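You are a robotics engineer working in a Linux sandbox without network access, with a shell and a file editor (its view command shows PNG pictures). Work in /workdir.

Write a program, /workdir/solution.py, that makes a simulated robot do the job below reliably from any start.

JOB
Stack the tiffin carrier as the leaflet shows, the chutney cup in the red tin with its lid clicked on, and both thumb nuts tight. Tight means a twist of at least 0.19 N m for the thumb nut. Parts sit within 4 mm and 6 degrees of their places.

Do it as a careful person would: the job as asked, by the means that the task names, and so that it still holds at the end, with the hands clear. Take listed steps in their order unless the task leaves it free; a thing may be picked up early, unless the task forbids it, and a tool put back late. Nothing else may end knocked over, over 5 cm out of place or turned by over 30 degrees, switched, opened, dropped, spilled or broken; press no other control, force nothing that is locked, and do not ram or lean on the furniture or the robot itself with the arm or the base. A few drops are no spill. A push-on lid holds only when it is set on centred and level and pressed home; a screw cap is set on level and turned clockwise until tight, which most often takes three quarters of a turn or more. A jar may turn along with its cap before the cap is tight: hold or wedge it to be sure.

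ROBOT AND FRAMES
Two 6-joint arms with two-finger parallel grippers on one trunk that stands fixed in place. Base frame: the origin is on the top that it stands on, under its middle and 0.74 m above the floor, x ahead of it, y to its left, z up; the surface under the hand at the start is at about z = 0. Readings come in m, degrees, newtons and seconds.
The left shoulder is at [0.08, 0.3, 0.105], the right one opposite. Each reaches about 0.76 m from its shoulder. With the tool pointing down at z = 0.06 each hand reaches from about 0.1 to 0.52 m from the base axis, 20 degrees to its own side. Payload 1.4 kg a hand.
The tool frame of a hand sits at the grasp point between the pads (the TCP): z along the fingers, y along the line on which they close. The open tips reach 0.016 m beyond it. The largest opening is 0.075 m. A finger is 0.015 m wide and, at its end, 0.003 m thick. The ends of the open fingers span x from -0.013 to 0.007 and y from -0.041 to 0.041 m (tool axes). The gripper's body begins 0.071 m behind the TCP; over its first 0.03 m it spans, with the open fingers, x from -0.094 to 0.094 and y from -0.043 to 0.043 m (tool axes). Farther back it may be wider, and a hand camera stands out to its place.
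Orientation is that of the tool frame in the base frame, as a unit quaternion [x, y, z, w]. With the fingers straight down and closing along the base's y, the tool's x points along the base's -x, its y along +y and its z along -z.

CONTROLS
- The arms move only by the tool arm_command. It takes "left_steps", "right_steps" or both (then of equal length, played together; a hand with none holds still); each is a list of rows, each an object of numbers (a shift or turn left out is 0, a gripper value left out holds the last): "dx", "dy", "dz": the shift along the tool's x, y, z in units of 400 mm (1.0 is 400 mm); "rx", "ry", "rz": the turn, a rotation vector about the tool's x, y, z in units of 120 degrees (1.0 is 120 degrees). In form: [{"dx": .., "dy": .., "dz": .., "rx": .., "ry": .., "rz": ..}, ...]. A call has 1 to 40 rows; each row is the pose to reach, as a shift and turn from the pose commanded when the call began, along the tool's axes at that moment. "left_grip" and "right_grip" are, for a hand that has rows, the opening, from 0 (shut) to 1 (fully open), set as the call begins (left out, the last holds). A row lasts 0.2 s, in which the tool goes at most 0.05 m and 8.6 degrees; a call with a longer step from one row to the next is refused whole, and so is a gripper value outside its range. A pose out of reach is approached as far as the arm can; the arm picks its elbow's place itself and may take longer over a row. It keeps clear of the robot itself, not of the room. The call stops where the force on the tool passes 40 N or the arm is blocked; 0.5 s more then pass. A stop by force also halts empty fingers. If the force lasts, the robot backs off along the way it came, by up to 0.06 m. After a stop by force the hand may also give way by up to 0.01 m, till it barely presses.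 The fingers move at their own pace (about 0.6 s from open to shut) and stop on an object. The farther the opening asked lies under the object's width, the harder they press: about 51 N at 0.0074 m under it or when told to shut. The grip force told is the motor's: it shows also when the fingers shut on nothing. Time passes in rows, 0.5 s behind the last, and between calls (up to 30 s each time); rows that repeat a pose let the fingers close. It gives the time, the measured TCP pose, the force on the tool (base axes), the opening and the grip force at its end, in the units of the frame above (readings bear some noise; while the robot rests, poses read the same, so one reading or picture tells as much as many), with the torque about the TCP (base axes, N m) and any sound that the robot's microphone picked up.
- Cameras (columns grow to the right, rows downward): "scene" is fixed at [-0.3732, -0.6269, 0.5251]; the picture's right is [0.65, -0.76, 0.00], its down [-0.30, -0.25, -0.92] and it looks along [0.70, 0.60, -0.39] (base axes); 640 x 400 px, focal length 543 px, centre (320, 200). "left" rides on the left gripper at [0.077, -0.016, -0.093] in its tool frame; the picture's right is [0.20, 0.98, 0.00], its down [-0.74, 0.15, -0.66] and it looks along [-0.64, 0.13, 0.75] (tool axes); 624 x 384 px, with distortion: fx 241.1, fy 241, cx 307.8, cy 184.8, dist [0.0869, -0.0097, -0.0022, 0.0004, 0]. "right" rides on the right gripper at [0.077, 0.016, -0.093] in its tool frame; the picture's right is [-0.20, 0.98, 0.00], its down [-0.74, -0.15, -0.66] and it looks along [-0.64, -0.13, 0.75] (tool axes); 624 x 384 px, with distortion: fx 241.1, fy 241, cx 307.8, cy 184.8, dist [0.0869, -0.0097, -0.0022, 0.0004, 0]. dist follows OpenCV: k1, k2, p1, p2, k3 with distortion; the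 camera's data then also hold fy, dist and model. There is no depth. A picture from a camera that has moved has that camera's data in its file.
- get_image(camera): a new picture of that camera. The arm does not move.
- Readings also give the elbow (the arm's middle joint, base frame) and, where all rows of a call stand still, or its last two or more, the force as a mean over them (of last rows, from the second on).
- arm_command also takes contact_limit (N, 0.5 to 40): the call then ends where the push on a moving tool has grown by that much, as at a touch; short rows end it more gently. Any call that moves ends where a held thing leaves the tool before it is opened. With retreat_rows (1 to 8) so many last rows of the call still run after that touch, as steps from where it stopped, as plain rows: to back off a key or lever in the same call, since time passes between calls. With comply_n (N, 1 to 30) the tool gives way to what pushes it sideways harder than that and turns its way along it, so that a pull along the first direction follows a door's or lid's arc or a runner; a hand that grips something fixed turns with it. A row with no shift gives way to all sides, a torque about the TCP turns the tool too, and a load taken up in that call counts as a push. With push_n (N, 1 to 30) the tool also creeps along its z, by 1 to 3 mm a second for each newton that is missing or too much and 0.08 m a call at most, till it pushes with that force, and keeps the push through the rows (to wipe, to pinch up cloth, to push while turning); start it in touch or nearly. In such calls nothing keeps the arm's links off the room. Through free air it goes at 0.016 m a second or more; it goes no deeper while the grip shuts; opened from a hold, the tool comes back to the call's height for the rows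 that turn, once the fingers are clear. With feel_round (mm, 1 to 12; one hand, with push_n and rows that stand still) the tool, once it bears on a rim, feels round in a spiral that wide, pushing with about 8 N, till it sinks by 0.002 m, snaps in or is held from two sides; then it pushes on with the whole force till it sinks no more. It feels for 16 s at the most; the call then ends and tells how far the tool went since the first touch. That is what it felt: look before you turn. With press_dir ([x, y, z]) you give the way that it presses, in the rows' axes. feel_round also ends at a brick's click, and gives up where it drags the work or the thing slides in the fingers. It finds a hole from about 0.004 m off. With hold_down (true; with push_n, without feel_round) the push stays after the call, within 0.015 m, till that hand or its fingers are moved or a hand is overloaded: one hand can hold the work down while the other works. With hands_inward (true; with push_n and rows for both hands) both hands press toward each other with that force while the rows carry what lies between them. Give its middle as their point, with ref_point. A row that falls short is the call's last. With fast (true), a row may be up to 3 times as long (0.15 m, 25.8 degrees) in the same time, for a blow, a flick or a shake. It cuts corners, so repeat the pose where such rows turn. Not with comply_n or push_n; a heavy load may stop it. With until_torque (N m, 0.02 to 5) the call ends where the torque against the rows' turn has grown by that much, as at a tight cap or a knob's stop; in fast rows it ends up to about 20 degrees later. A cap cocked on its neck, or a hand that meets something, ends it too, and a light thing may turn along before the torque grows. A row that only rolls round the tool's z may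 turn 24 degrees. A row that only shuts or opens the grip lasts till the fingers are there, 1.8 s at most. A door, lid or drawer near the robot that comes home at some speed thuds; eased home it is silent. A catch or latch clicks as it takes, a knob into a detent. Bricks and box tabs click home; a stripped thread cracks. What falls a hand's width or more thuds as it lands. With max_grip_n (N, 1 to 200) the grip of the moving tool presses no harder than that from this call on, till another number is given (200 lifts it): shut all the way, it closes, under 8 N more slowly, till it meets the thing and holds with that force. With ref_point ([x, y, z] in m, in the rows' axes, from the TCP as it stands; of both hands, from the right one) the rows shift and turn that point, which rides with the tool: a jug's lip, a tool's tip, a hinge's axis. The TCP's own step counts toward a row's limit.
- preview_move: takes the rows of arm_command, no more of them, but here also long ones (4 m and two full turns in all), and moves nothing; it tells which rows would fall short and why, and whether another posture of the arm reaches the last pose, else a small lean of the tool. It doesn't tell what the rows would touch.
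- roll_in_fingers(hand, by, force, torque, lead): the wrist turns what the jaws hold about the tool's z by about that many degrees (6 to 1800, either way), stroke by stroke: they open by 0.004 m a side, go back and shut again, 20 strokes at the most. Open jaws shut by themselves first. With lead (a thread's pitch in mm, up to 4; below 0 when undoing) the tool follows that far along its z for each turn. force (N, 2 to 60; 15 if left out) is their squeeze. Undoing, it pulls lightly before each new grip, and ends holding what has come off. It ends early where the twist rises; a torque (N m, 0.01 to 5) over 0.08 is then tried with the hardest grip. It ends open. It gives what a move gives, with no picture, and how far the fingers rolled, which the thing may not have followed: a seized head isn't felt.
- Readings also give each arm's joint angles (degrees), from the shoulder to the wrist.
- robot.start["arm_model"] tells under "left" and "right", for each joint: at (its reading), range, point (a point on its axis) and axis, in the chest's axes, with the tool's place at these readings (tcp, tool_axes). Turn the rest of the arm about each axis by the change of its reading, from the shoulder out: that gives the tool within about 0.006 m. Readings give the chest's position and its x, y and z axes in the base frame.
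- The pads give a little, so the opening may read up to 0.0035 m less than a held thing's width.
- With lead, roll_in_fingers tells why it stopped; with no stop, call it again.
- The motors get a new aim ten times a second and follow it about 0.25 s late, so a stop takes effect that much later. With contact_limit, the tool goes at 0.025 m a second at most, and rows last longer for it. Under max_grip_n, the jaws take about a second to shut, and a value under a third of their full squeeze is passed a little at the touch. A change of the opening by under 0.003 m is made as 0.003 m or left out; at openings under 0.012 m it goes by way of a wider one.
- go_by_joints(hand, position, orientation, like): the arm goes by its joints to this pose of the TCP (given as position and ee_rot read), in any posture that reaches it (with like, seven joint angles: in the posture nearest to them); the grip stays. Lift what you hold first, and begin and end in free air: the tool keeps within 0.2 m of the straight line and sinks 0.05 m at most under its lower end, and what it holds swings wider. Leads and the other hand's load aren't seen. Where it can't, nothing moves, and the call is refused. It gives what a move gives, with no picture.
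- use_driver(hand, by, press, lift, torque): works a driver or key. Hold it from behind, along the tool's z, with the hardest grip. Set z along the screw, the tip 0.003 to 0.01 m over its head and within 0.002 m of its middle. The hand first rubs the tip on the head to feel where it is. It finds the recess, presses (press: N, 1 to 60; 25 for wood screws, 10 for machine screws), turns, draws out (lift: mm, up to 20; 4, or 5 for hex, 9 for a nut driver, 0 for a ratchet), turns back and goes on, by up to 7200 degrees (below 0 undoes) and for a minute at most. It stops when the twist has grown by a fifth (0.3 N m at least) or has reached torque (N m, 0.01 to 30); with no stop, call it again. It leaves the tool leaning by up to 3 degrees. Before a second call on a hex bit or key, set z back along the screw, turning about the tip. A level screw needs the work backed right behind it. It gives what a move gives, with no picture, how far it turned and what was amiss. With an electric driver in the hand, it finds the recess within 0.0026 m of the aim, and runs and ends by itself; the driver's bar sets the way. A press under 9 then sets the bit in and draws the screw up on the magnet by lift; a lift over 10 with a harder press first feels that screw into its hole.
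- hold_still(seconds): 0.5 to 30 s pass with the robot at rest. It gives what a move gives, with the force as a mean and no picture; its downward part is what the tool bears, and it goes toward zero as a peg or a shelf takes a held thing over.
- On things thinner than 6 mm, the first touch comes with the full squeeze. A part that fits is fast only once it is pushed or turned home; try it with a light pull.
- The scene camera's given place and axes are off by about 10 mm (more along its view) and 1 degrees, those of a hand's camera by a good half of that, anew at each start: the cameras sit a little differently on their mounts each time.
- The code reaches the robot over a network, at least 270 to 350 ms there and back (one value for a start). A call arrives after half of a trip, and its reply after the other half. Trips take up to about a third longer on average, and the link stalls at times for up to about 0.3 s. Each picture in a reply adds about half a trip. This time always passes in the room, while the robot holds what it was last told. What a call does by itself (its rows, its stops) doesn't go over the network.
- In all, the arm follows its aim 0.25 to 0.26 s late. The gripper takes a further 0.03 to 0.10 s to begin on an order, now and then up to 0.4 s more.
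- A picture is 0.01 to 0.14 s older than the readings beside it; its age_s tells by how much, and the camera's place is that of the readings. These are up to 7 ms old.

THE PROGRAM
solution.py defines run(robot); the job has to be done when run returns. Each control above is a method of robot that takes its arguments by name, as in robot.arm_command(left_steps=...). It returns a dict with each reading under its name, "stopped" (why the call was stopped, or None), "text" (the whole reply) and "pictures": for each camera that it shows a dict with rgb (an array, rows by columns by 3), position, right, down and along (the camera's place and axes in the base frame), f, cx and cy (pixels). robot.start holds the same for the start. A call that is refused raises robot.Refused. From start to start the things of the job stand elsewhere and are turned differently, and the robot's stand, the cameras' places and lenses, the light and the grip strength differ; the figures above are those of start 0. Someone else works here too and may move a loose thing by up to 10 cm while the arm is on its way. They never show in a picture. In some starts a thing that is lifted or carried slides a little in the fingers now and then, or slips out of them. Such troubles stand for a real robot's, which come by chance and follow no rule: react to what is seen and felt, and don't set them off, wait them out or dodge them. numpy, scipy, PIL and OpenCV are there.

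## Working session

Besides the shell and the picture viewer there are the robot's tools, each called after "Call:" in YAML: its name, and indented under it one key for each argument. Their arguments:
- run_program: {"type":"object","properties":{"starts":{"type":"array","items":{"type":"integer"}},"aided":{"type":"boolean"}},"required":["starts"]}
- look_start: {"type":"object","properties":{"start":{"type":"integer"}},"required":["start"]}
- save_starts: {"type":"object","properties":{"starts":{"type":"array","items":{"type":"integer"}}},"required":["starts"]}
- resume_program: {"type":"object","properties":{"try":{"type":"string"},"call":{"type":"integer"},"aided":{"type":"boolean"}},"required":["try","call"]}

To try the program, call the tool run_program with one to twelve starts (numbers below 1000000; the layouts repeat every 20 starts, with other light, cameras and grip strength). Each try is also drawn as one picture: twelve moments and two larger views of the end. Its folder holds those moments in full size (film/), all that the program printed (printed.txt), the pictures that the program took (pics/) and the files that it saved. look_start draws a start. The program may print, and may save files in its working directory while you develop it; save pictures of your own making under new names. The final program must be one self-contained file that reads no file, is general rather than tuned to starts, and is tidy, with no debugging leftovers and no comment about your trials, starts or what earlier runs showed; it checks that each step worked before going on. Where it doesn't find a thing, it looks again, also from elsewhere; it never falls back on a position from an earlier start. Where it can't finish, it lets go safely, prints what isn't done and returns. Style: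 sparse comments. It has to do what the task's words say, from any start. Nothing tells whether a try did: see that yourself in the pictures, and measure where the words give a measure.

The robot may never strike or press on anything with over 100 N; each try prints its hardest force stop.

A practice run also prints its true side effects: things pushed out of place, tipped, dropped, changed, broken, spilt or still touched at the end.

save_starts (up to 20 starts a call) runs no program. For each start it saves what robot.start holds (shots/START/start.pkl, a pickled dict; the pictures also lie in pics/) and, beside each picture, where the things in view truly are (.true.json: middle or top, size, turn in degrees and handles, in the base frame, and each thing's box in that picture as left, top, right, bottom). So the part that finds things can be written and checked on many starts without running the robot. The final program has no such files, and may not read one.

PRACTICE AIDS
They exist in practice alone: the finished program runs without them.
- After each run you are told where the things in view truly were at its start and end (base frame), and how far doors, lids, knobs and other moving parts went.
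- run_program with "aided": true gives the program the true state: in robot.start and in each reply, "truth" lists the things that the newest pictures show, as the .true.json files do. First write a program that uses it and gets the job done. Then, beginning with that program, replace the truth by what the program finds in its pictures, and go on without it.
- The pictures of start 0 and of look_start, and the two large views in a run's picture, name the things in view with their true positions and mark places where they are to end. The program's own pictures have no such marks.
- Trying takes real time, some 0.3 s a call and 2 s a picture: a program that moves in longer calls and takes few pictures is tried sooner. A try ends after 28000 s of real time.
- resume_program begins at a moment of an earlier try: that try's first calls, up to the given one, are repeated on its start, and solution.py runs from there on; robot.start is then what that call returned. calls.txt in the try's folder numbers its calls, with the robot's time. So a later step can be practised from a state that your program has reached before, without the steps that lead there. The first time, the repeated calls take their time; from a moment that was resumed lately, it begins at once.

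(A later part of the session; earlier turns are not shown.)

```bash
cd /workdir; sed -n 1010,1500p solution.py
```

```text
            thing.votes = thing.votes + self.yaw_support(picture, thing, thing.pose())
            change = wrap(YAWS[thing.votes.argmax()] - yaw_of(thing.pose()), 180)
            if abs(change) > 3:
                thing.local = thing.local @ turn("z", change)
                thing.loosen(spread_of(0.3, 0, 0, 3), np.r_[np.ones(5), 0])
        return True

    def check_boss(self, picture, nut, match):
        """Only its boss tells which way up a nut lies; turn the estimate over if the boss shows at the other end."""
        C = match.pose() @ nut.middle
        rays = BOSSES - inv(C)[:3, 3]
        x, y, z = (BOSSES + np.linspace(-0.02, 0.02, 41)[:, None, None] * rays / norm(rays, axis=1, keepdims=True)).T
        clear = ~((np.hypot(x, y) < NUT_RADIUS + 0.0007) & (np.abs(z) < 0.0059)).any(1)
        clear &= picture.visible(BOSSES, Shape(), C, match.others)
        brass = picture.coloured(nut.shape, picture.project(apply(C, BOSSES)))
        nut.doubt = max(nut.doubt + np.mean(clear * brass * np.sign(BOSSES[:, 2])), -0.4)
        if nut.doubt > 0.08:
            nut.reset(nut.parent, nut.local @ nut.middle @ turn("x", 180) @ inv(nut.middle), nut.leeway() / 2)
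            nut.doubt = -nut.doubt

    def yaw_support(self, picture, thing, T):
        """How well the picture shows the ears of a thing that lies at T, for each of YAWS."""
        support = []
        for yaw in YAWS:
            C = inv(picture.camera) @ T @ turn("z", yaw - yaw_of(T))
            points, normals, weights = picture.trace(thing.shape, C, picture.hands, beyond=0.058)
            pixels = picture.project(apply(C, points))
            support.append(sum(picture.edges.support(pixels, normals, reach) for reach in (1, 3)) @ weights)
        return np.array(support)

    def candidates(self, picture, thing, rest, floor):
        """The likeliest poses of a thing that lies on a floor in one of its attitudes."""
        points, normals, height, yaws = thing.template(rest)
        plan, pad = picture.plan_view(floor + height), 45
        padded, (rows, columns) = np.pad(plan, ((0, 0), (pad, pad), (pad, pad))), plan.shape[1:]
        best, which = np.zeros((2, rows, columns), np.int16)
        for yaw in yaws:
            R, score = turn("z", yaw)[:2, :2], np.zeros_like(best)
            for k, (u, v) in zip(bin_of(normals @ R.T), np.round(points @ R.T / CELL).astype(int) + pad):
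                score += padded[k, v:v + rows, u:u + columns]
            best, which = np.maximum(best, score), np.where(score > best, yaw, which)
        if floor > TRAY:
            best *= norm(GRID - self.frame.pose()[:2, 3], axis=2) < (0.13 if thing.eared else 0.06)
        peaks = np.argwhere((best == ndimage.maximum_filter(best, 9)) & (best > 12 * len(points)))
        found = []
        for v, u in peaks[np.argsort(-best[tuple(peaks.T)])][:40]:
            T = standing(*GRID[v, u], floor, which[v, u]) @ rest
            if self.vacant(thing, T) and picture.colour_match(thing.shape, inv(picture.camera) @ T, []) > 0.3:
                found.append(T)
        return found[:4]

    def vacant(self, thing, T):
        """Whether the thing could lie at T, as far as the others go; one that has fallen may lean on them."""
        for other in self.things:
            twins = other in self.nuts and thing in self.nuts
            if other.known and other not in (thing, thing.parent) and (other.parent is None or twins):
                share = 0.3 if thing.tumbled and not twins else 0.8
                if gap(other.pose() @ other.middle, T @ thing.middle)[0] < share * (other.radius + thing.radius):
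                    return False
        return True

    def floors(self, thing):
        """The heights at which a thing that has fallen may lie: on the table, or on top of the stack."""
        return [TRAY / 2] + [top.pose()[2, 3] + TIN_FLOOR for top in self.stack()[:5][-1:] if not thing.eared]

    def places(self, picture, thing):
        if not thing.tumbled:
            return self.candidates(picture, thing, np.eye(4), thing.floor)
        return [T for floor in self.floors(thing) for rest in thing.rests
                for T in self.candidates(picture, thing, rest, floor)]

    def find(self, thing, pictures, least=0.0, guesses=()):
        """Search the pictures for a thing that lies loose; all that show a place have a say on it."""
        camera, found = self.hands[pictures[-1].side].camera.jacobian(), []
        tilt = 0.5 + deg(np.sqrt(np.trace((camera @ self.tracker.cov @ camera.T)[3:, 3:]) / 3))
        spread, reach = spread_of(4 * tilt, 3 * tilt, tilt, 4 if thing.eared else 0.5), 4
        if thing.tumbled:
            spread, reach = spread_of(4 * tilt, 4 * tilt, 8, 8 if thing.eared else 0.5), np.inf
        cov = np.diag(spread ** 2)
        for picture in pictures:
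            self.place(picture)
        for picture in pictures:
            for T in list(guesses) + self.places(picture, thing):
                if any(gap(T, other)[0] < 0.008 and T[:3, 2] @ other[:3, 2] > 0.95 for _, other in found):
                    continue
                match = self.match(picture, thing, T, cov, reach=reach)
                if thing.eared and thing is not self.handle and match.quality > 0.25:
                    votes = self.yaw_support(picture, thing, picture.camera @ match.pose())
                    T = T @ turn("z", YAWS[votes.argmax()] - yaw_of(T))
                    match = self.match(picture, thing, T, cov, reach=reach)
                if match.amount > 10 and match.quality > 0.5 and match.colour > 0.5:
                    if thing.tumbled:
                        T = picture.camera @ match.pose()
                        if thing in self.nuts and not self.vacant(thing, T):
                            continue
                    views = [match] + [self.match(p, thing, T, cov) for p in pictures if p is not picture]
                    found.append((sum(view.evidence(thing.rolls()) for view in views), T))
        evidence, T = max(found, key=lambda f: f[0], default=(0, None))
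        if evidence > least:
            up = 0.3 if thing is self.frame else 2.5 if self.homes else 1
            upright = spread_of(5 * tilt, up, 0.4, 4 if thing.eared else 0.5)
            thing.reset(None, T, spread / 1.5 if thing.tumbled else upright)
            thing.known, thing.misses, thing.votes = True, 0, np.zeros(len(YAWS))
        return evidence > least

    def relocate(self, pictures):
        """Find the carrier by the tin or the lid on top of its stack."""
        frame, top, spread = self.frame, self.stack()[:5][-1], spread_of(5, 1, 0.5, 4)
        before, yaw, cov, upper = frame.local, yaw_of(top.pose()), np.diag(spread ** 2), self.stack()[-2:]

        def fit():
            return sum(self.match(p, t, t.pose(), cov).score() for p in pictures for t in upper), frame.local

        for picture in pictures:
            self.place(picture)
        options = [fit()]
        for T in [top.pose()] + [T for p in pictures for T in self.candidates(p, top, np.eye(4), top.pose()[2, 3])]:
            frame.local, votes = standing(*T[:2, 3], before[2, 3], yaw_of(before)), 0
            for picture in pictures:
                change = picture.camera @ self.match(picture, top, top.pose(), cov, reach=4).pose() @ inv(top.pose())
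                votes += sum(self.yaw_support(picture, thing, change @ thing.pose()) for thing in [frame] + upper)
            frame.local = frame.local @ turn("z", wrap(YAWS[votes.argmax()] - yaw, 180))
            options.append(fit())
        score, best = max(options, key=lambda option: option[0])
        frame.reset(None, best if score > 15 else before, spread)
        return score > 15

    def orient(self, thing, pictures, guesses):
        """Try every attitude for a round thing that has fallen, at the place where the first picture showed it."""
        for picture in pictures:
            self.place(picture)
        eye, middle, poses = pictures[0].camera[:3, 3], (thing.pose() @ thing.middle)[:3, 3], list(guesses)
        floor = min(self.floors(thing), key=lambda z: abs(z - middle[2]))
        rests = thing.rests + [turn("x", aslant) for aslant in (20, 160)]
        yaws = [range(0, 360, 15) if 1 < tilt_of(rest) < 179 else [0] for rest in rests]
        for T in [thing.pose()] + [turn("z", yaw) @ rest for rest, some in zip(rests, yaws) for yaw in some]:
            T = pose(T[:3, :3], np.zeros(3)) @ inv(thing.middle)
            height = floor - apply(T, thing.shape.points)[:, 2].min()
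            poses.append(shift(*eye + (middle - eye) * (height - eye[2]) / (middle[2] - eye[2])) @ T)
        spread = spread_of(4, 4, 5, 0.5)
        fits = [[self.match(picture, thing, T, np.diag(spread ** 2)) for picture in pictures] for T in poses]
        best = np.argmax([sum(view.score() + 0.1 * view.amount for view in views) for views in fits])
        agreeing = sum(view.amount > 10 and view.quality > 0.48 and view.colour > 0.5 for view in fits[best])
        if agreeing >= len(pictures) - 1:
            thing.reset(None, poses[best], spread)
            thing.known, thing.misses, thing.doubt = True, 0, 0.0
        return thing.known


# ---------------------------------------------------------------- moving an arm

LAG = np.array([0.35, 0.35, 0.33, 0.6, 0.58, 0.63])  # degrees by which friction holds each joint back
LAG_BY_LOAD, SAG_BY_LOAD = np.array([[0, 0.125, 0.1, 0.45, 1.0, 0], [0, 0.025, 0, 0.15, 0.5, 0]])
STIFFNESS = np.array([80.0, 80.0, 80.0, 10.0, 10.0, 10.0])
LEAD = np.array([0.0, 0.0, 0.0, 0.8, 0.8, 0.8])  # rows by which the wrist trails the arm
LEVERS = rad([0.45, 0.45, 0.35, 0.27, 0.25, 0.25])
MARGIN, BERTH = 0.025, 0.02  # room kept round a travelling arm, and more of it between the arms
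WIDEST, EMPTY = 0.075, 0.0009
AXES = ("dx", "dy", "dz", "rx", "ry", "rz")
REST = np.array([40.0, -25, 85, 82, 0, 0])
MIRROR = {"left": np.ones(6), "right": np.array([-1, 1, 1, 1, -1, -1])}
FINGERTIP = np.array([0.006, 0.0, 0.016])

# millimetres in the tool frame: z, x of each ball, y beyond the pad, radius
FINGER_BALLS = ((11, (3, -4), 1.5, 3), (0, (3, -5, -13), 2, 3.5),
                (-15, (2, -7, -16, -25), 3, 4.5), (-28, (0, -12, -24, -36), 6, 6.5),
                (-42, (-2, -17, -32, -47), 10, 9), (-57, (-4, -23, -42, -61), 13, 11))
LINK_BALLS = [np.array(balls) for balls in (
    [(0, 0, z, 0.048) for z in np.linspace(0, UPPER_ARM, 6)],
    [(FOREARM[0], 0, z, 0.045) for z in np.linspace(0.02, FOREARM[2], 6)],
    [(0, 0, 0.04, 0.045), (0, 0, WRIST, 0.045), (-0.045, 0, 0.04, 0.03), (-0.06, 0, WRIST, 0.036)])]


class Setback(Exception):
    """A step went wrong, but may be tried again."""


class Stopped(Setback):
    """A call ended early, at a touch or a twist."""


class Slipped(Stopped):
    """What the fingers held has left them."""


class Blocked(Setback):
    """There is no room for a move."""


def hand_balls(side, opening):
    balls = [(x, s * (y + 500 * opening), z, r) for s in (-1, 1) for z, xs, y, r in FINGER_BALLS for x in xs]
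    balls += [(x, y, -83, 23) for x in (-75, -44, -13) for y in (-26, 0, 26)]
    balls += [(-44, 0, -115, 38), (-44, 0, -150, 38)]
    balls += [(80, -16 * SIGN[side], -98, 28), (45, 0, -112, 20), (15, 0, -120, 20)]
    return np.array(balls) / 1000


def placed(balls, T):
    """Balls (x, y, z, radius) as they lie at each of the poses T."""
    centres = apply(T, balls[:, :3])
    return np.concatenate([centres, np.broadcast_to(balls[:, 3:], centres.shape[:-1] + (1,))], -1)


def apart(balls, others):
    between = spatial.distance.cdist(balls[..., :3].reshape(-1, 3), others[:, :3]) - others[:, 3]
    return between.min(1).reshape(balls.shape[:-1]) - balls[..., 3]


def drawn_off(T, by):
    """A tool pose moved back and up, but not along the line on which the fingers close."""
    return shift(*unit(UP - T[2, 1] * T[:3, 1] - abs(T[2, 1]) * T[:3, 2]) * by) @ T


def backed(T, by):
    return T @ shift(0, 0, -by)


def span(a, b):
    return norm((a - b) * LEVERS, axis=-1)


def line(a, b, step):
    return np.linspace(a, b, int(span(a, b) / step) + 2)[1:]


class Arm:
    def __init__(self, robot, scene, side):
        self.robot, self.scene, self.side, self.hand = robot, scene, side, scene.hands[side]
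        self.aim, self.reading = read_pose(side, robot.start), robot.start
        self.bias, self.other, self.heard, self.perch = np.zeros(6), None, "", 0.0
        self.rest = REST * MIRROR[side]

    @property
    def q(self):
        return self.hand.linkage.q

    def pose(self):
        return self.hand.tool.pose()

    def held(self):
        return next((thing for thing in self.scene.things if thing.parent is self.hand.tool), None)

    def balls(self, q, opening=None, loaded=True):
        """The arm at each of the joint readings q as balls: first its links, then the hand and its load."""
        chain = [self.hand.linkage.base @ link for link in links(self.side, q + self.hand.linkage.bend(q))]
        tool = hand_balls(self.side, self.hand.opening if opening is None else opening)
        if loaded and self.held():
            tool = np.r_[tool, placed(self.held().balls, self.held().local)]
        return np.concatenate([placed(b, T) for b, T in zip(LINK_BALLS + [tool], chain[:3] + chain[4:])], -2)

    def room(self, balls, skip=(), other_at=None):
        """For each ball, the way to the nearest obstacle."""
        tool = balls[:, sum(map(len, LINK_BALLS)):]
        room = self.scene.room(balls, skip)
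        room[:, 0] = np.inf  # the shoulder stays where it is
        foot = np.broadcast_to((*arm_root(self.side)[:2], 0.035, 0.055), balls[:, :1].shape)
        trunk = np.concatenate([balls[:, :4], foot], 1)
        own = norm(tool[:, :, None, :3] - trunk[:, None, :, :3], axis=3) - trunk[:, None, :, 3]
        bulk = tool[..., 3] + 0.028 * (tool[..., 3] > 0.015)
        room[:, -tool.shape[1]:] = np.minimum(room[:, -tool.shape[1]:], own.min(2) - bulk)
        return np.minimum(room, apart(balls, self.other.balls(self.other.q if other_at is None else other_at)) - BERTH)

    def route(self, goal, opening):
        """Joint readings to pass through on a free way to the goal."""
        start = self.q

        def room(q):
            return self.room(self.balls(q, opening)).min(1)

        def passable(a, b, share):
            q = line(a, b, 0.008)
            need = np.minimum(ends[0] + 0.15 * span(q, start), ends[1] + 0.15 * span(q, goal)) - 0.002
            return (room(q) >= np.minimum(need, MARGIN) - (1 - share) * need.clip(0, MARGIN)).all()

        ends = room(np.array([start, goal]))
        if passable(start, goal, 1):
            return [goal]
        for scatter, share in ((0.6, 1), (1.0, 1), (1.6, 1), (2.2, 1), (1.0, 0.6), (2.2, 0.6)):
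            between = start + RANDOM.uniform(-0.2, 1.2, (400, 1)).clip(0, 1) * (goal - start)
            noise = RANDOM.normal(size=(400, 6)) * scatter * (16, 16, 12, 4, 8, 12) - (0, 10 * scatter, 0, 0, 0, 0)
            noise[:, 3] -= noise[:, 1] + noise[:, 2]
            vias = np.clip(between + noise, JOINT_LOW + 4, JOINT_HIGH - 4)
            vias = vias[joint_margin(vias) > 3]
            nodes = np.r_[[start, goal], vias[room(vias) > share * MARGIN][:80]]
            costs, passed = span(nodes[:, None], nodes) + 0.03, set()
            for _ in range(250):
                before, way = sparse.csgraph.dijkstra(costs, indices=1, return_predecessors=True)[1], [0]
                if before[0] < 0:
                    break
                while way[-1] != 1:
                    way.append(before[way[-1]])
                for a, b in zip(way, way[1:]):
                    if (a, b) not in passed and not passable(nodes[a], nodes[b], share):
                        costs[a, b] = costs[b, a] = 0
                        break
                    passed.add((a, b))
                else:
                    return list(nodes[way[1:]])
        raise Blocked("no free way for the %s arm" % self.side)

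    def take(self, reading):
        self.reading, self.heard = reading, self.heard + reading.get("heard", "")
        self.scene.read(reading)

    def find_aim(self):
        """After a stop the commanded pose is unknown, so command the one where the tool is."""
        self.aim, self.bias = read_pose(self.side, self.reading), np.zeros(6)
        with suppress(self.robot.Refused):
            self.take(self.robot.go_by_joints(
                hand=self.side, position=self.reading[self.side + "_position"],
                orientation=self.reading[self.side + "_ee_rot"], like=self.reading[self.side + "_joint angles"]))

    def give(self, q, force, point):
        """The joints' give under a force (base axes) on a point of the tool."""
        force = forward(self.side, q)[:3, :3].T @ force
        return deg(joint_rates(self.side, q).T @ np.r_[force, np.cross(point, force)] / STIFFNESS)

    def aims(self, path):
        """The poses to command for a row of joint readings: beyond them by what friction and the load will take."""
        held, slack, aims = self.held(), np.zeros(6), []
        steps = np.diff(np.r_[[self.q], path, path[-1:]], axis=0)
        for q, load, step, ahead in zip(path, burden(self.side, path), steps, steps[1:]):
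            slack = np.where(np.abs(step) > 0.01, np.sign(step), slack)
            sag = SAG_BY_LOAD * load + (self.give(q, -held.weight * UP, held.local[:3, 3]) if held else 0)
            lag = slack * (LAG + LAG_BY_LOAD * np.abs(load)) + ahead * LEAD
            aims.append(np.clip(q + lag + self.bias - sag, JOINT_LOW - 1, JOINT_HIGH + 1))
        return forward(self.side, np.array(aims))

    def play(self, path, opening=None):
        send({self: self.aims(path)}, opening)

    def travel(self, goal, opening=None):
        corners = np.array([self.q] + self.route(goal, max(self.hand.opening, opening or 0)))
        along = np.r_[0, np.cumsum(span(corners[1:], corners[:-1]))]
        t = np.linspace(0, 1, int(along[-1] / 0.026) + 4)[1:]
        t, self.bias = (t - 0.12 * np.sin(2 * np.pi * t)) * along[-1], np.zeros(6)
        self.play(np.array([np.interp(np.r_[t, t[-1]], along, joint) for joint in corners.T]).T, opening)
        self.perch = self.hand.pose_at(goal)[2, 3]

    def joints_for(self, T):
        """Joint readings for tool poses; at the ends of the joints' ranges the tool leans a little."""
        q = self.hand.joints_for(T[..., None, :, :] @ turn("y", np.array(sorted(range(-7, 8), key=abs), float)))
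        able = joint_margin(q) > 0
        if not able.any(-1).all():
            raise Setback("out of the %s arm's reach" % self.side)
        return np.take_along_axis(q, able.argmax(-1)[..., None, None], -2)[..., 0, :]

    def slide(self, T, speed, rest=2, opening=None):
        """Go straight to T; joints that would hardly move are left where they are."""
        start = self.pose()
        far, angle = gap(start, T)
        shares = np.linspace(0, 1, int(max(far, angle / 300) / speed / 0.2) + 2)[1:]
        path = self.joints_for(np.array([blend(start, T, share) for share in shares]))
        path = np.where(np.abs(path - self.q).max(0) < 0.06, self.q, path)
        self.play(np.r_[path, np.repeat(path[-1:], rest, 0)], opening)

    def rise(self):
        """Go up to the height from which the hand came down; slanting fingers first draw off what is between them."""
        if self.pose()[2, 3] < self.perch - 0.004 and abs(self.pose()[2, 1]) > 0.2 and not self.held():
            self.slide(drawn_off(self.pose(), 0.028), 0.04, 0)
        if self.pose()[2, 3] < self.perch - 0.004:
            self.slide(raised(self.pose(), self.perch - self.pose()[2, 3]), 0.06)

    def settle(self, T):
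        """Come to T exactly: back off, then return slowly the way that a descent from there goes."""
        goal = self.joints_for(T)
        down = goal - self.hand.joints_for(raised(T, 0.004))
        way = np.where(np.abs(down) > 0.05, np.sign(down), (1, 1, 1, -1, -1, 1))
        back = goal - np.nan_to_num(down) - way * (0.4, 0.4, 0.4, 0.8, 0.8, 0.8)
        self.play(np.r_[line(self.q, back, 0.012), [back] * 2, np.linspace(back, goal, 8)[1:], [goal] * 3])
        self.trim(goal, 0.7)

    def trim(self, goal, most):
        self.bias = np.clip(self.bias + np.clip(0.7 * (goal - self.q), -most, most), -1, 1)

    def nudge(self, T, tolerance):
        """Take up what is left of the way to T."""
        for _ in range(2):
            if gap(self.pose(), T)[0] > tolerance:
                goal = self.joints_for(T)
                self.play(np.array([np.where(np.abs(goal - self.q) < 0.08, self.q, goal)] * 3))
                self.trim(goal, 0.3)

    def press(self, force):
        """Push down with the fingertips, aiming beyond them by what the joints will give."""
        ramp = np.r_[np.linspace(0, 1, 6)[1:], 1, 1, 0.5, 0, 0]
        with suppress(Stopped):
            send({self: forward(self.side, self.q - np.outer(ramp, self.give(self.q, force * UP, FINGERTIP)))})

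    def grip(self, opening, force=200):
        send({self: [self.aim]}, opening, force)
        return self.hand.opening

    def look(self, things):
        return self.scene.see(self.side, self.robot.get_image(camera=self.side)["pictures"][self.side], things)


def send(aims, opening=None, force=200, **options):
    """Command a row of tool poses for one arm or for both, in as many calls as it takes."""
    arms = list(aims)
    rows, scale = [[arm.aim for arm in arms]], np.repeat([0.4, rad(120)], 3)
    for poses in zip(*aims.values()):
        moves = list(zip(rows[-1], poses))
        n = int(np.max([np.divide(gap(*move), (0.048, 8.3)) for move in moves])) + 1
        rows += [[blend(*move, (i + 1) / n) for move in moves] for i in range(n)]
    del rows[0]
    if opening is not None:
        options.update({arm.side + "_grip": float(np.clip(opening / WIDEST, 0, 1)) for arm in arms}, max_grip_n=force)
    while rows:
        steps = np.array([[untwist(inv(arm.aim) @ T) / scale for arm, T in zip(arms, row)] for row in rows[:40]])
        count = int(np.cumprod(np.abs(steps).max((1, 2)) < 0.98).sum())
        for i, arm in enumerate(arms):
            options[arm.side + "_steps"] = [dict(zip(AXES, step)) for step in steps[:count, i].tolist()]
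        reading = arms[0].robot.arm_command(**options)
        for arm, aim in zip(arms, rows[count - 1]):
            arm.aim = aim
            arm.take(reading)
        del rows[:count]
        check(arms, reading)


def check(arms, reading):
    """Raise what went wrong in a call."""
    stopped, missed, both = reading["stopped"] or "", False, (arms[0], arms[0].other)
    if stopped or "out of reach" in reading["text"]:
        missed = any(np.greater(gap(arm.aim, read_pose(arm.side, reading)), (0.025, 8)).any() for arm in arms)
        for arm in both if stopped else arms:
            arm.reading = arms[0].reading
            arm.find_aim()
    slipped = "left the tool" in stopped
    for arm in both:
        if arm.held() and (slipped and arm in arms or arm.hand.opening < EMPTY):
            arm.held().lose()
            raise Slipped("it slipped out of the fingers")
    if stopped:
        raise (Slipped if slipped else Stopped)(stopped)
    if missed:
        raise Setback("a hand couldn't follow its way")


# ---------------------------------------------------------------- planning

LEANS = np.arange(-60, 61, 5.0)
HOVER, STAND_OFF = 0.1, 0.055


class Hold:
    """The ways to hold a thing: tool poses in its frame, by turn about its axis and by style."""

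    def __init__(self, styles, awkward, turns, width, play, force):
        self.poses = turn("z", np.arange(turns)[:, None] * 360 / turns) @ styles
        self.awkward, self.width, self.gape, self.force = awkward, width, min(width + 2 * play, WIDEST), force
        self.loose = max(width + 0.007, 0.013)


def by_wall():
    styles = [shift(0, s * TIN_RADIUS, TIN_HEIGHT - 0.006) @ leaning(LEANS) @ shift(0.004, 0, -0.002) for s in (-1, 1)]
    return Hold(np.concatenate(styles), np.tile(LEANS, 2), 48, 0.003, 0.0105, 200)


def by_sides(radius, height, lowest, middle, play, force):
    """Across a cylinder: from either end with the fingertips no nearer to the other than lowest, or at its middle."""
    s, c = np.sin(rad(LEANS)), np.cos(rad(LEANS))
    drop = np.maximum(0.0055 * s + 0.0025 * c, -0.008 * s - 0.0025 * c)
    upright = shift(0.0001 * LEANS, 0, lowest + drop) @ leaning(LEANS) @ shift(-0.001, 0, -0.0135)
    styles, awkward = [upright, shift(0, 0, height) @ turn("x", 180) @ upright[::2]], [LEANS, LEANS[::2]]
    for depth, unease in ((0.009, 70), (0.013, 85)):
        styles.append(shift(0, 0, middle) @ leaning(np.arange(75, 286, 15.0)) @ shift(0, 0, -depth))
        awkward.append(np.full(len(styles[-1]), unease))
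    return Hold(np.concatenate(styles), np.concatenate(awkward), 48, 2 * radius, play, force)


def by_bar():
    lean, tilt = (a.ravel() for a in np.meshgrid(LEANS, np.arange(-100, 101, 5.0)))
    depth = np.where(np.abs(tilt) > 60, 0.012, 0.004)
    styles = shift(0, 0, 0.034) @ turn("x", tilt) @ leaning(lean) @ shift(0.002, 0, -depth)
    return Hold(styles, np.hypot(lean, np.minimum(np.abs(tilt), 75)), 2, 0.0134, 0.009, 200)


def strain(arm, poses, rise, opening, skip=()):
    """How poorly the arm stands at each pose and can rise from it; infinite where it can't."""
    shape, poses = poses.shape[:-2], poses.reshape(-1, 4, 4)
    q = arm.hand.joints_for(poses)
    margin = np.minimum(joint_margin(q), joint_margin(arm.hand.joints_for(raised(poses, rise))))
    cost, able = np.full(len(poses), np.inf), margin > 3
    if able.any():
        room = arm.room(arm.balls(q[able], opening, False), skip, arm.other.rest)
        tight = ((0.012 - room).clip(0) ** 2).sum(1) / 0.012 ** 2
        cost[able] = np.where(room.min(1) > 0, tight + ((13 - margin[able]).clip(0) / 6) ** 2, np.inf)
    return cost.reshape(shape)
```

```bash
cd /workdir; sed -n 1500,1960p solution.py
```

```text
def random_tools(headings, least, most):
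    leans, rolls = RANDOM.uniform(least, most, len(headings)), RANDOM.uniform(-180, 180, len(headings))
    return turn("z", headings) @ leaning(leans) @ turn("z", rolls)


def meeting(giver, hold, cost):
    """Where the giver can offer its load, and a hold of low cost in which the other hand can take it there."""
    taker, thing, grasps, n = giver.other, giver.held(), hold.poses.reshape(-1, 4, 4), 4000
    giving = placed(hand_balls(giver.side, hold.gape), inv(thing.local))
    giving = np.r_[giving, placed(hand_balls(giver.side, hold.width), inv(thing.local))]
    giving[:, 3] += 0.012 * (giving[:, 3] > 0.015)
    room = np.minimum(*(apart(placed(hand_balls(taker.side, opening), backed(grasps, by)), giving).min(1)
                        for opening, by in ((hold.width, 0), (hold.gape, 0.015))))
    cost = np.where(room > 0, cost.ravel() + ((0.006 - room).clip(0) / 0.003) ** 2, np.inf)
    some = np.argsort(cost + RANDOM.uniform(0, 1.5, len(cost)))[:60]
    tools = random_tools(RANDOM.uniform(-120, 30, n) * SIGN[giver.side], 10, 120)
    tools[:, :3, 3] = RANDOM.uniform((0.2, -0.25, 0.1), (0.45, 0.25, 0.36), (n, 3))
    offer = strain(giver, tools, 0, hold.gape) + 6 * tools[:, 2, 3]
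    tools, offer = (values[np.argsort(offer)[:500]] for values in (tools, offer))
    total = offer[:, None] + cost[some] + strain(taker, (tools @ thing.local)[:, None] @ grasps[some], 0, hold.gape)
    for i, k in np.argwhere(np.isfinite(total))[np.argsort(total[np.isfinite(total)])][:600]:
        ends = ((giver, tools[i]), (taker, tools[i] @ thing.local @ grasps[some[k]]))
        q = [arm.hand.joints_for(np.array([backed(T, d) for d in (0, STAND_OFF / 2, STAND_OFF)])) for arm, T in ends]
        if all((joint_margin(way) > 5).all() and np.ptp(way, axis=0).max() < 30 for way in q):
            balls = [arm.balls(way, hold.gape, False) for (arm, _), way in zip(ends, q)]
            if min(giver.scene.room(b[:, 1:]).min() for b in balls) > MARGIN and all(
                    apart(balls[j][2], balls[1 - j][0]).min() > BERTH for j in (0, 1)):
                return tools[i], grasps[some[k]]
    raise Setback("the hands can't meet")


def sight(targets, eyes, seen):
    """What cameras at eyes tell about the shift and turn of a thing whose points they see."""
    rays = targets - eyes[:, None]
    length = norm(rays, axis=2, keepdims=True)
    across = np.eye(3) - rays[..., None] * rays[..., None, :] / length[..., None] ** 2
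    across *= (seen[..., None] / length ** 2)[..., None]
    swing = np.cross(UP, targets - targets.mean(0))
    J = np.dstack([np.broadcast_to(np.eye(3), (len(targets), 3, 3)), swing / norm(swing, axis=1).mean()])
    return (J.swapaxes(1, 2) @ across @ J).sum(1)


def in_view(arm, tools, targets, blinds):
    cameras = tools @ arm.hand.camera.local
    seen = arm.hand.lens.shows(apply(inv(cameras), targets), 45)
    own = apply(inv(tools), targets).reshape(-1, 3)
    seen &= ~hand_shape(arm.side, arm.hand.opening).hides(own, arm.hand.camera.local[:3, 3], 0.011).reshape(seen.shape)
    for shape, T in blinds:
        for k, target in enumerate(apply(inv(T), targets)):
            seen[:, k] &= ~shape.hides(apply(inv(T), cameras[:, :3, 3]), target, 0.001)
    return cameras[:, :3, 3], seen


def vantage(arm, targets, blinds, known, avoid=None, steep=-1.0):
    """Joint readings from which the arm's camera adds most to what is known of the targets."""
    n, centre = 12000, targets.mean(0)
    heading = deg(np.arctan2(*(centre - arm_root(arm.side))[1::-1]))
    tools = random_tools(heading + RANDOM.uniform(-90, 90, n), 0, 100)
    rays = np.c_[RANDOM.uniform(-0.7, 0.7, n), RANDOM.uniform(-0.5, 0.2, n), np.ones(n)]
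    points = apply(arm.hand.camera.local, rays / norm(rays, axis=1, keepdims=True) * RANDOM.uniform(0.15, 0.34, (n, 1)))
    tools[:, :3, 3] = centre - np.einsum("nij,nj->ni", tools[:, :3, :3], points)
    q, tools = np.r_[[arm.q], arm.hand.joints_for(tools)], np.r_[[arm.pose()], tools]
    able = joint_margin(q) > 4
    q, (eyes, seen) = q[able], in_view(arm, tools[able], targets, blinds)
    doubt = np.sqrt(np.diagonal(inv(sight(targets, eyes, seen) + known + 2 * np.eye(4)), 0, 1, 2) @ (1, 1, 0.3, 1))
    shallow = (steep - (eyes - centre)[:, 2] / norm(eyes - centre, axis=1)).clip(0)
    cost = doubt * (3 - 2 * seen.mean(1)) * (1 + 0.25 * span(q, arm.q)) * (1 + 10 * shallow)
    for batch in np.array_split(np.argsort(cost), len(cost) // 100 + 1):
        balls = arm.balls(q[batch])
        room = arm.room(balls) if avoid is None else np.minimum(arm.room(balls), apart(balls, avoid) - BERTH)
        free = batch[room.min(1) > MARGIN + 0.005]
        if len(free):
            return q[free[0]]
    raise Blocked("no place from which the %s hand could look" % arm.side)


# ---------------------------------------------------------------- steps

OVER_RODS = ROD_TOP + 0.012


class Step:
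    """A thing to set on a base: at x and the height seat in the base's frame; they first meet at the height mouth."""

    def __init__(self, thing, hold, base, seat, mouth, eye=0.0, x=0.0, thread=0.0):
        self.thing, self.hold, self.base = thing, hold, base
        self.seat, self.mouth, self.x, self.thread = seat, mouth, x, thread
        self.keys = np.array([(-ROD, 0, eye), (ROD, 0, eye)] if thing.eared else [(0, 0, eye)])
        self.spins = np.arange(0, 360, 180 if thing.eared else 7.5)
        balls = placed(hand_balls("left", hold.gape), hold.poses).reshape(-1, 4)
        touching = thing.shape.distance(balls[:, :3]) < balls[:, 3] + 0.001
        self.snags = touching.reshape(*hold.poses.shape[:2], -1).any(-1)
        self.spin, self.fumbles, self.tried, self.redo, self.peak = 0.0, 0, dict.fromkeys(SIDES, 0), False, 0.0

    def place(self, height, spin=None):
        return self.base.pose() @ shift(self.x, 0, height) @ turn("z", self.spin if spin is None else spin)

    def tool(self, height, spin=None):
        return self.place(height, spin) @ inv(self.thing.local)

    def top(self):
        return OVER_RODS - self.base.pose()[2, 3]

    def strain(self, arm, tools):
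        """The strain of setting the thing in place, by turn along the first axis; a nut needs room to turn on."""
        cost = strain(arm, tools, self.top() - self.seat, self.hold.loose, [self.thing])
        return cost + sum(np.minimum(np.roll(cost, k, 0), 3) / 6 for k in range(1, 9) if self.thread)

    def from_below(self, grasps):
        return (grasps[..., 2, 2] > 0.35) & (not self.thing.eared)

    def marks(self):
        """Points of the thing, and of what is under it, that a camera should see."""
        if self.thing.eared:
            eye = self.keys[0, 2]
            at_ear = (ROD, eye - 0.02), (ROD + 0.014, eye + 0.003)
            return np.array([(s * x, 0, z) for s in (-1, 1) for x, z in at_ear])
        r = self.thing.radius + 0.002
        return np.array([(r, 0, -0.005), (-r, 0, -0.005), (0, r, self.thing.height), (0, -r, self.thing.height)])

    def offsets(self):
        """How far the thing's key points lie beside their places, and at which heights the thing stands there."""
        x, y, z = apply(inv(self.place(0)) @ self.thing.pose(), self.keys).T
        return np.hypot(np.abs(x) - np.abs(self.keys[:, 0]), y), z - self.keys[:, 2]

    def nearest_seat(self):
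        """The pose in the base's frame that the thing has if it is in place."""
        local = inv(self.base.pose()) @ self.thing.pose()
        height, yaw = np.clip(local[2, 3], self.seat - self.thread, self.seat), yaw_of(local)
        return standing(self.x, 0, height, yaw - wrap(yaw, 180) * self.thing.eared)

    def seated(self):
        (beside, heights), seat = self.offsets(), self.nearest_seat()
        limit, tilt = (0.008, 20) if self.thread else (0.0035 if self.thing.eared else 0.0025, 5)
        return (beside.max() < limit + 0.0005 and np.abs(heights - seat[2, 3]).max() < limit
                and tilt_of(inv(self.base.pose()) @ self.thing.pose()) < tilt)

    def sure(self):
        """Whether the height and the tilt of the thing on its base are known well enough to judge them."""
        G = self.thing.seen_from(self.base)[1]
        enough = spread_of(3, 3, 6, 360) if self.thread else spread_of(2, 1.2, 1.6, 360)
        return (np.diag(G @ self.thing.tracker.cov @ G.T) < enough ** 2).all()


def leaflet(scene):
    frame, red = scene.frame, scene.tins[3]
    by_knob = by_sides(0.0105, 0.0234, 0.0105, 0.018, 0.009, 200)
    by_knurl = by_sides(NUT_RADIUS, NUT_HEIGHT, 0.002, 0.009, 0.008, 200)
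    steps = [Step(tin, by_wall(), frame, 0.005 + i * TIN_PITCH, ROD_TOP - TIN_EYE, TIN_EYE)
             for i, tin in enumerate(scene.tins)]
    steps += [Step(scene.cup, by_sides(CUP_RADIUS, CUP_HEIGHT, 0.011, 0.012, 0.008, 15), red, 0.0088, 0.0146),
              Step(scene.cap, by_sides(CAP_RADIUS, CAP_HEIGHT, 0.0015, 0.005, 0.008, 20), scene.cup, 0.018, CUP_HEIGHT),
              Step(scene.lid, by_knob, frame, 0.173, ROD_TOP - 0.006, 0.006),
              Step(scene.handle, by_bar(), frame, 0.198, ROD_TOP)]
    return steps + [Step(nut, by_knurl, frame, NUT_START, ROD_TOP, x=x, thread=NUT_START - NUT_SEAT)
                    for nut, x in zip(scene.nuts, (-ROD, ROD))]


# ---------------------------------------------------------------- turning the nuts

NUT_OPEN, NUT_PINCH, NUT_CLASP = 0.038, 0.024, 0.022
SNUG, FIRM, SURPLUS = 0.1, 0.22, 0.07  # N m: a nut is tight once its twists have passed FIRM by SURPLUS in all


class Winder:
    """A hand that turns a nut clockwise about its rod, from the heading first to the heading last."""

    def __init__(self, arm, step, style, first, last):
        self.arm, self.step, self.style, self.first, self.last = arm, step, style, first, last
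        self.sweep, self.home, self.friction = first - last, self.centre(), 0.09

    def heading(self):
        return self.first + wrap(yaw_of(self.arm.pose() @ inv(self.style)) - self.first)

    def height(self):
        return self.step.offsets()[1][0]

    def centre(self):
        return self.step.place(max(self.height(), NUT_SEAT))[:3, 3]

    def poses(self, headings):
        return shift(*self.centre()) @ turn("z", headings) @ self.style

    def backed(self, by):
        return backed(self.poses((self.first + self.last) / 2), by)

    def way_home(self):
        return (self.home - self.centre()) * (1, 1, 0)

    def pull(self):
        """A shift of the hand that steers the carrier back to where it stood."""
        return np.clip(0.5 * self.way_home(), -0.005, 0.005)

    def twist(self):
        """The torque with which the nut resists: what is read about its axis, less the joints' friction."""
        torque, force = (self.arm.reading[self.arm.side + name] for name in ("_torque", "_contact_force"))
        return torque[2] + np.cross((turn("z", self.heading()) @ self.style)[:3, 3], force)[2] - self.friction

    def seize(self, force):
        if abs(self.arm.grip(0, force) - 2 * NUT_RADIUS) > 0.003:
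            raise Setback("the fingers didn't get the nut")

    def next_angle(self):
        return min(np.clip((FIRM + SURPLUS - self.step.peak) / 0.008, 8, 36), self.heading() - self.last)

    def turned(self, angle):
        nut = self.step.thing
        nut.local = raised(nut.local, -angle / 360 * THREAD_PITCH)
        nut.loosen(spread_of(0, angle / 900, 0, 0))


def stroke(ends, opening, rate, pulls=None):
    """Set the fingers to the opening, then turn each winder to its end, by about rate degrees a row."""
    rows = int(max(abs(end - winder.heading()) for winder, end in ends.items()) / rate)
    shares, aims = np.cumsum(np.r_[0, 0, 0.5, np.ones(rows), 0.5, 0]) / (rows + 1), {}
    for winder, end in ends.items():
        poses = winder.poses(end + (winder.heading() - end) * (1 - shares))
        if pulls:
            poses = shift(*np.outer(pulls[winder], np.minimum(3 * shares, 1))) @ poses
        aims[winder.arm] = winder.arm.aims(winder.arm.joints_for(poses))
    send(aims, opening)


def plunge(winders, start, end):
    """Move the hands along their fingers, from one distance off their nuts to another."""
    distances = np.r_[np.linspace(start, end, 6)[1:], end, end]
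    send({w.arm: w.arm.aims(w.arm.joints_for(np.array([w.backed(d) for d in distances]))) for w in winders}, NUT_OPEN)


def widest_sweeps(arms, steps, spare):
    """A winder for each nut, with the widest sweeps that keep the hands apart, less a spare share at each end."""
    leans, headings, options = np.flatnonzero(LEANS >= 10), -np.arange(0, 360, 5.0), []
    styles = raised(steps[0].hold.poses[0, leans], 0.0015)
    for pair in (steps, steps[::-1]):
        able, balls = [], []
        for arm, step in zip(arms, pair):
            poses = shift(*step.place(NUT_SEAT)[:3, 3]) @ turn("z", headings[:, None]) @ styles
            able.append(strain(arm, poses, step.thread, NUT_OPEN, [step.thing]) < 3)
            balls.append(arm.balls(arm.hand.joints_for(poses[able[-1]]), NUT_OPEN))
        free = np.zeros(able[0].shape + able[1].shape, bool)
        for (i, a), first in zip(np.argwhere(able[0]), balls[0]):
            free[i, a][able[1]] = apart(balls[1], first).min(1) > BERTH + 0.005
        for sweep in range(5, 115, 5):
            free = free & np.roll(free, -1, 0)
            free = free & np.roll(free, -1, 2)
            if free.any():
                i, a, j, b = min(np.argwhere(free), key=lambda k: k[1] ** 2 + k[3] ** 2)
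                ends = sweep * np.array([spare, 1 - spare])
                options.append((sweep - a - b, [Winder(arm, step, styles[style], *(headings[k] - ends))
                                                for arm, step, style, k in zip(arms, pair, (a, b), (i, j))]))
    if not options:
        raise Setback("the hands can't get at both nuts")
    return max(options, key=lambda option: option[0])[1]


# ---------------------------------------------------------------- the job

# joint readings of the left arm that overlook its side of the table
OVERVIEWS = np.array([(0, -15, 85, 82, 0, 0), (-25, -15, 85, 82, 0, 0), (30, -20, 87, 82, 30, -100),
                      (0, -15, 85, 82, 35, -100), (-15, -10, 85, 82, -35, 100), (-42, -5, 85, 80, -35, 100)], float)
SPOTS = np.array([(x, y, 0) for x in (0.19, 0.34, 0.49) for y in np.linspace(-0.54, 0.54, 7)])
CROSS = np.array([(1, 0, 0), (0, 1, 0), (-1, 0, 0), (0, -1, 0)])


class Unfinished(Exception):
    """The job can't go on."""


class Job:
    def __init__(self, robot):
        self.robot, self.scene = robot, Scene(robot.start)
        self.arms = left, right = [Arm(robot, self.scene, side) for side in SIDES]
        left.other, right.other = right, left
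        self.steps, self.attempt = leaflet(self.scene), 0

    # ---- looking

    def look(self, arm, things=None):
        """Take a picture and return the things that it shows; those that have left their places are sought in it."""
        scene, things = self.scene, things or self.scene.near()
        seen = arm.look(things)
        for thing in scene.loose():
            loaded = any(other.parent is thing for other in scene.things)
            if thing in things and thing.misses and not loaded and scene.find(thing, scene.album[-1:], 0.7):
                if scene.track(scene.album[-1], thing):
                    seen.append(thing)
                if scene.homes:
                    scene.fence()
        return seen

    def survey(self):
        scene = self.scene
        for arm in self.arms:
            arm.play(line(arm.q, np.array([0, -5, 95, 82, 0, 0]), 0.025))
        for i, view in enumerate(OVERVIEWS):
            for arm in self.arms:
                with suppress(Setback):
                    arm.travel(view * MIRROR[arm.side], 0.0 if i == 1 else WIDEST)
                    self.look(arm, scene.things)
                    for thing in scene.tins + [scene.lid, scene.frame]:
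                        if not thing.known and scene.find(thing, scene.album[-1:], 0.7):
                            scene.track(scene.album[-1], thing)
            if i == 4:
                self.arms[1].travel(self.arms[1].rest)
        for thing in scene.things:
            if not thing.known:
                scene.find(thing, scene.album)
        scene.review(scene.things, scene.album)
        scene.fence()

    def free_arms(self, spot):
        """The arms that hold nothing, the one nearest to the spot first."""
        return sorted((arm for arm in self.arms if not arm.held()), key=lambda arm: norm(spot - arm_root(arm.side)))

    def post(self, arm, targets, known, blinds=(), **options):
        """Post a hand where it adds most to what is known of the targets; returns what is known then."""
        blinds = list(blinds) + [(thing.shape, thing.pose()) for thing in self.scene.stack()[3:4]]
        with suppress(Blocked):
            arm.travel(vantage(arm, targets, blinds, known, **options))
        return 0.7 * known + sight(targets, *in_view(arm, arm.pose()[None], targets, blinds))

    def search(self, thing, guesses=()):
        """Look over the table from above, first where the thing was last."""
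        scene, last = self.scene, thing.pose()[:3, 3] * (1, 1, 0)
        spots = sorted(SPOTS, key=lambda spot: norm(spot - last))
        if last.any():
            spots = [guess[:3, 3] for guess in guesses[:1]] + [last] + spots
        for second_choice in (0, -1):
            for spot in spots:
                arm = self.free_arms(spot)[second_choice]
                if norm(spot[:2] - arm.other.pose()[:2, 3]) < 0.25 and not arm.other.held():
                    arm.other.travel(arm.other.rest)
                self.post(arm, spot + 0.1 * CROSS, 0.0, steep=0.9)
                self.look(arm, scene.things)
                if scene.find(thing, scene.album[-1:], 0.2, guesses) and self.verify(arm, thing, guesses):
                    return scene.fence()
        raise Unfinished("the %s can't be found" % thing.name)

    def verify(self, arm, thing, guesses):
        """Check a find from other sides."""
        scene, targets = self.scene, (thing.pose() @ thing.middle)[:3, 3] + (thing.radius + 0.01) * CROSS
        known, count = 3 * sight(targets, *in_view(arm, arm.pose()[None], targets, [])), 3 if thing.rolls() else 2
        for _ in range(count - 1):
            thing.known = True
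            known = self.post(arm, targets, known, steep=0.6)
            thing.known = False
            self.look(arm, scene.things)
        pictures = scene.album[-count:]
        if scene.orient(thing, pictures, guesses) if thing.rolls() else scene.find(thing, pictures, 1.0, guesses):
            scene.review([thing], pictures)
        return thing.known

    def make_out(self, thing):
        """Look from above while it isn't plain how the thing is turned."""
        arm, known = self.free_arms(thing.pose()[:3, 3])[0], 0.0
        for _ in range(2):
            if not thing.yaw_known():
                known = self.post(arm, apply(thing.pose(), 0.07 * CROSS + thing.mark * UP), known, steep=0.8)
                self.look(arm, [thing])

    def regain(self):
        """Find the carrier again after it may have been pushed."""
        scene = self.scene
        if not scene.stack():
            scene.frame.known = False
            return self.search(scene.frame)
        top, known = scene.stack()[:5][-1], 0.0
        for count, arm in enumerate(3 * [arm for arm in self.arms if not arm.held()]):
            known = self.post(arm, apply(top.pose(), 0.1 * CROSS + top.mark * UP), known, steep=0.7)
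            self.look(arm, [top])
            if count and scene.relocate(scene.album[-2:]):
                return scene.review(scene.near(), scene.album[-2:])
        raise Setback("the carrier is out of sight")

    def watch(self, arm):
        """Look how the thing lies in the hand."""
        thing = arm.held()
        thing.loosen(spread_of(0.2, 0.2, 0.2, 0.2 * thing.eared))
        seen = self.look(arm)
        if thing not in seen:
            thing.loosen(spread_of(5, 5, 7, 7 * thing.eared))
            self.scene.track(self.scene.album[-1], thing)
        return seen

    def inspect(self, arm, step):
        """Look with both hands; returns whether they see the carrier."""
        seen = self.watch(arm) + self.look(arm.other)
        return any(thing is not step.thing for thing in seen)

    def assist(self, arm, step, known):
        """Post the other hand to watch a thing go in."""
        poised, tool = step.place(step.mouth + 0.005), step.tool(step.mouth + 0.005)
        marks, blinds = apply(poised, step.marks()), [(step.thing.shape, poised)]
        if known is None:
            stacked = [(thing.shape, thing.pose()) for thing in self.scene.stack()[3:4]]
            eyes, seen = in_view(arm, tool[None], marks, blinds + stacked)
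            known = 0.5 * sight(marks, eyes, seen) + np.diag([0, 0, 0, 1e4 * (not step.thing.eared)])
            if step.thing is self.scene.handle:
                across = np.eye(4) - 0.8 * np.outer(poised[:, 0], poised[:, 0])
                known = across @ known @ across
            if step.thread:
                across = unit(np.cross(UP, eyes[0] - marks[0]))
                known = np.diag([0, 0, 0, 1e4]) + 150 * np.outer(np.r_[across, 0], np.r_[across, 0])
        blinds.append((hand_shape(arm.side, arm.hand.opening), tool))
        return self.post(arm.other, marks, known, blinds, avoid=self.shaft(arm, step))

    def confirm(self, step):
        """Make sure that the thing sits in its place, looking from other sides while in doubt."""
        thing, known, sightings = step.thing, 0.0, 0
        for k in range(5):
            arm = sorted(self.arms, key=lambda arm: gap(arm.pose(), thing.pose())[0])[::-1][k > 2]
            if k:
                known = self.post(arm, apply(step.place(step.seat), step.marks()), known, [(thing.shape, thing.pose())])
                thing.loosen(spread_of(1, 2, 2, 1) * (not step.seated()))
            sightings += thing in self.look(arm)
            if sightings and step.seated() and (step.sure() or sightings > 2):
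                thing.attach(step.base)
                thing.tumbled = False
                spread = spread_of(0.3, 5, 1, 90) if step.thread else spread_of(1, 0.7, 0.7, 1 if thing.eared else 90)
                return self.scene.tracker.assume(thing, step.base, step.nearest_seat(), spread)
        thing.lose()
        thing.known = sightings > 1
        raise Setback("the %s isn't in its place" % thing.name)

    # ---- taking

    def lift(self, thing):
        """How far a thing has to rise from where it lies before it can travel."""
        on_frame = norm((thing.pose() - self.scene.frame.pose())[:2, 3]) < 0.08
        return max(OVER_RODS - thing.pose()[2, 3], 0.035) if on_frame else HOVER - thing.height

    def taking(self, arm, step):
        """The cost of each of the ways to take the thing where it lies."""
        thing, hold = step.thing, step.hold
        cost = strain(arm, thing.pose() @ hold.poses, self.lift(thing), hold.gape, [thing]) + (hold.awkward / 50) ** 2
        cost += ((-SIGN[arm.side] * thing.pose()[1, 3] - 0.03).clip(0) / 0.1) ** 2
        if thing.eared:
            seen = in_view(arm, hold.poses.reshape(-1, 4, 4), step.marks(), [(thing.shape, np.eye(4))])[1]
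            cost += 1 - seen.mean(1).reshape(cost.shape)
        elif thing.tumbled or sum(step.tried.values()):
            tips = [(x, s * (hold.gape / 2 + y), 0.013)
                    for x in (-0.008, -0.001, 0.006) for y in (-0.002, 0.001, 0.004) for s in (-1, 1)]
            cost += 8 * self.scene.clutter(apply(thing.pose() @ hold.poses, np.array(tips))).mean(-1)
        return np.where(step.snags, np.inf, cost)

    def placing(self, arm, step):
        """The cost of setting the thing in place from each of the holds, also if it swivels a little in the fingers."""
        cost = step.strain(arm, step.place(step.seat, 0) @ step.hold.poses)
        able = np.isfinite(cost)
        for swivel in (-4, 4) * step.thing.eared:
            cost[able] += 1.5 * np.isinf(step.strain(arm, step.place(step.seat, swivel) @ step.hold.poses[able]))
        return np.min([np.roll(cost, -round(spin * len(cost) / 360), 0) for spin in step.spins], 0)

    def choose(self, step):
        """The cost, arm and hold that suit best both where the thing lies and where it goes; failed ones count less."""
        options = []
        for arm in self.arms:
            cost = self.taking(arm, step) + np.where(step.from_below(step.hold.poses), 4, self.placing(arm, step))
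            again = max(step.tried[arm.side] - 1, 0)
```

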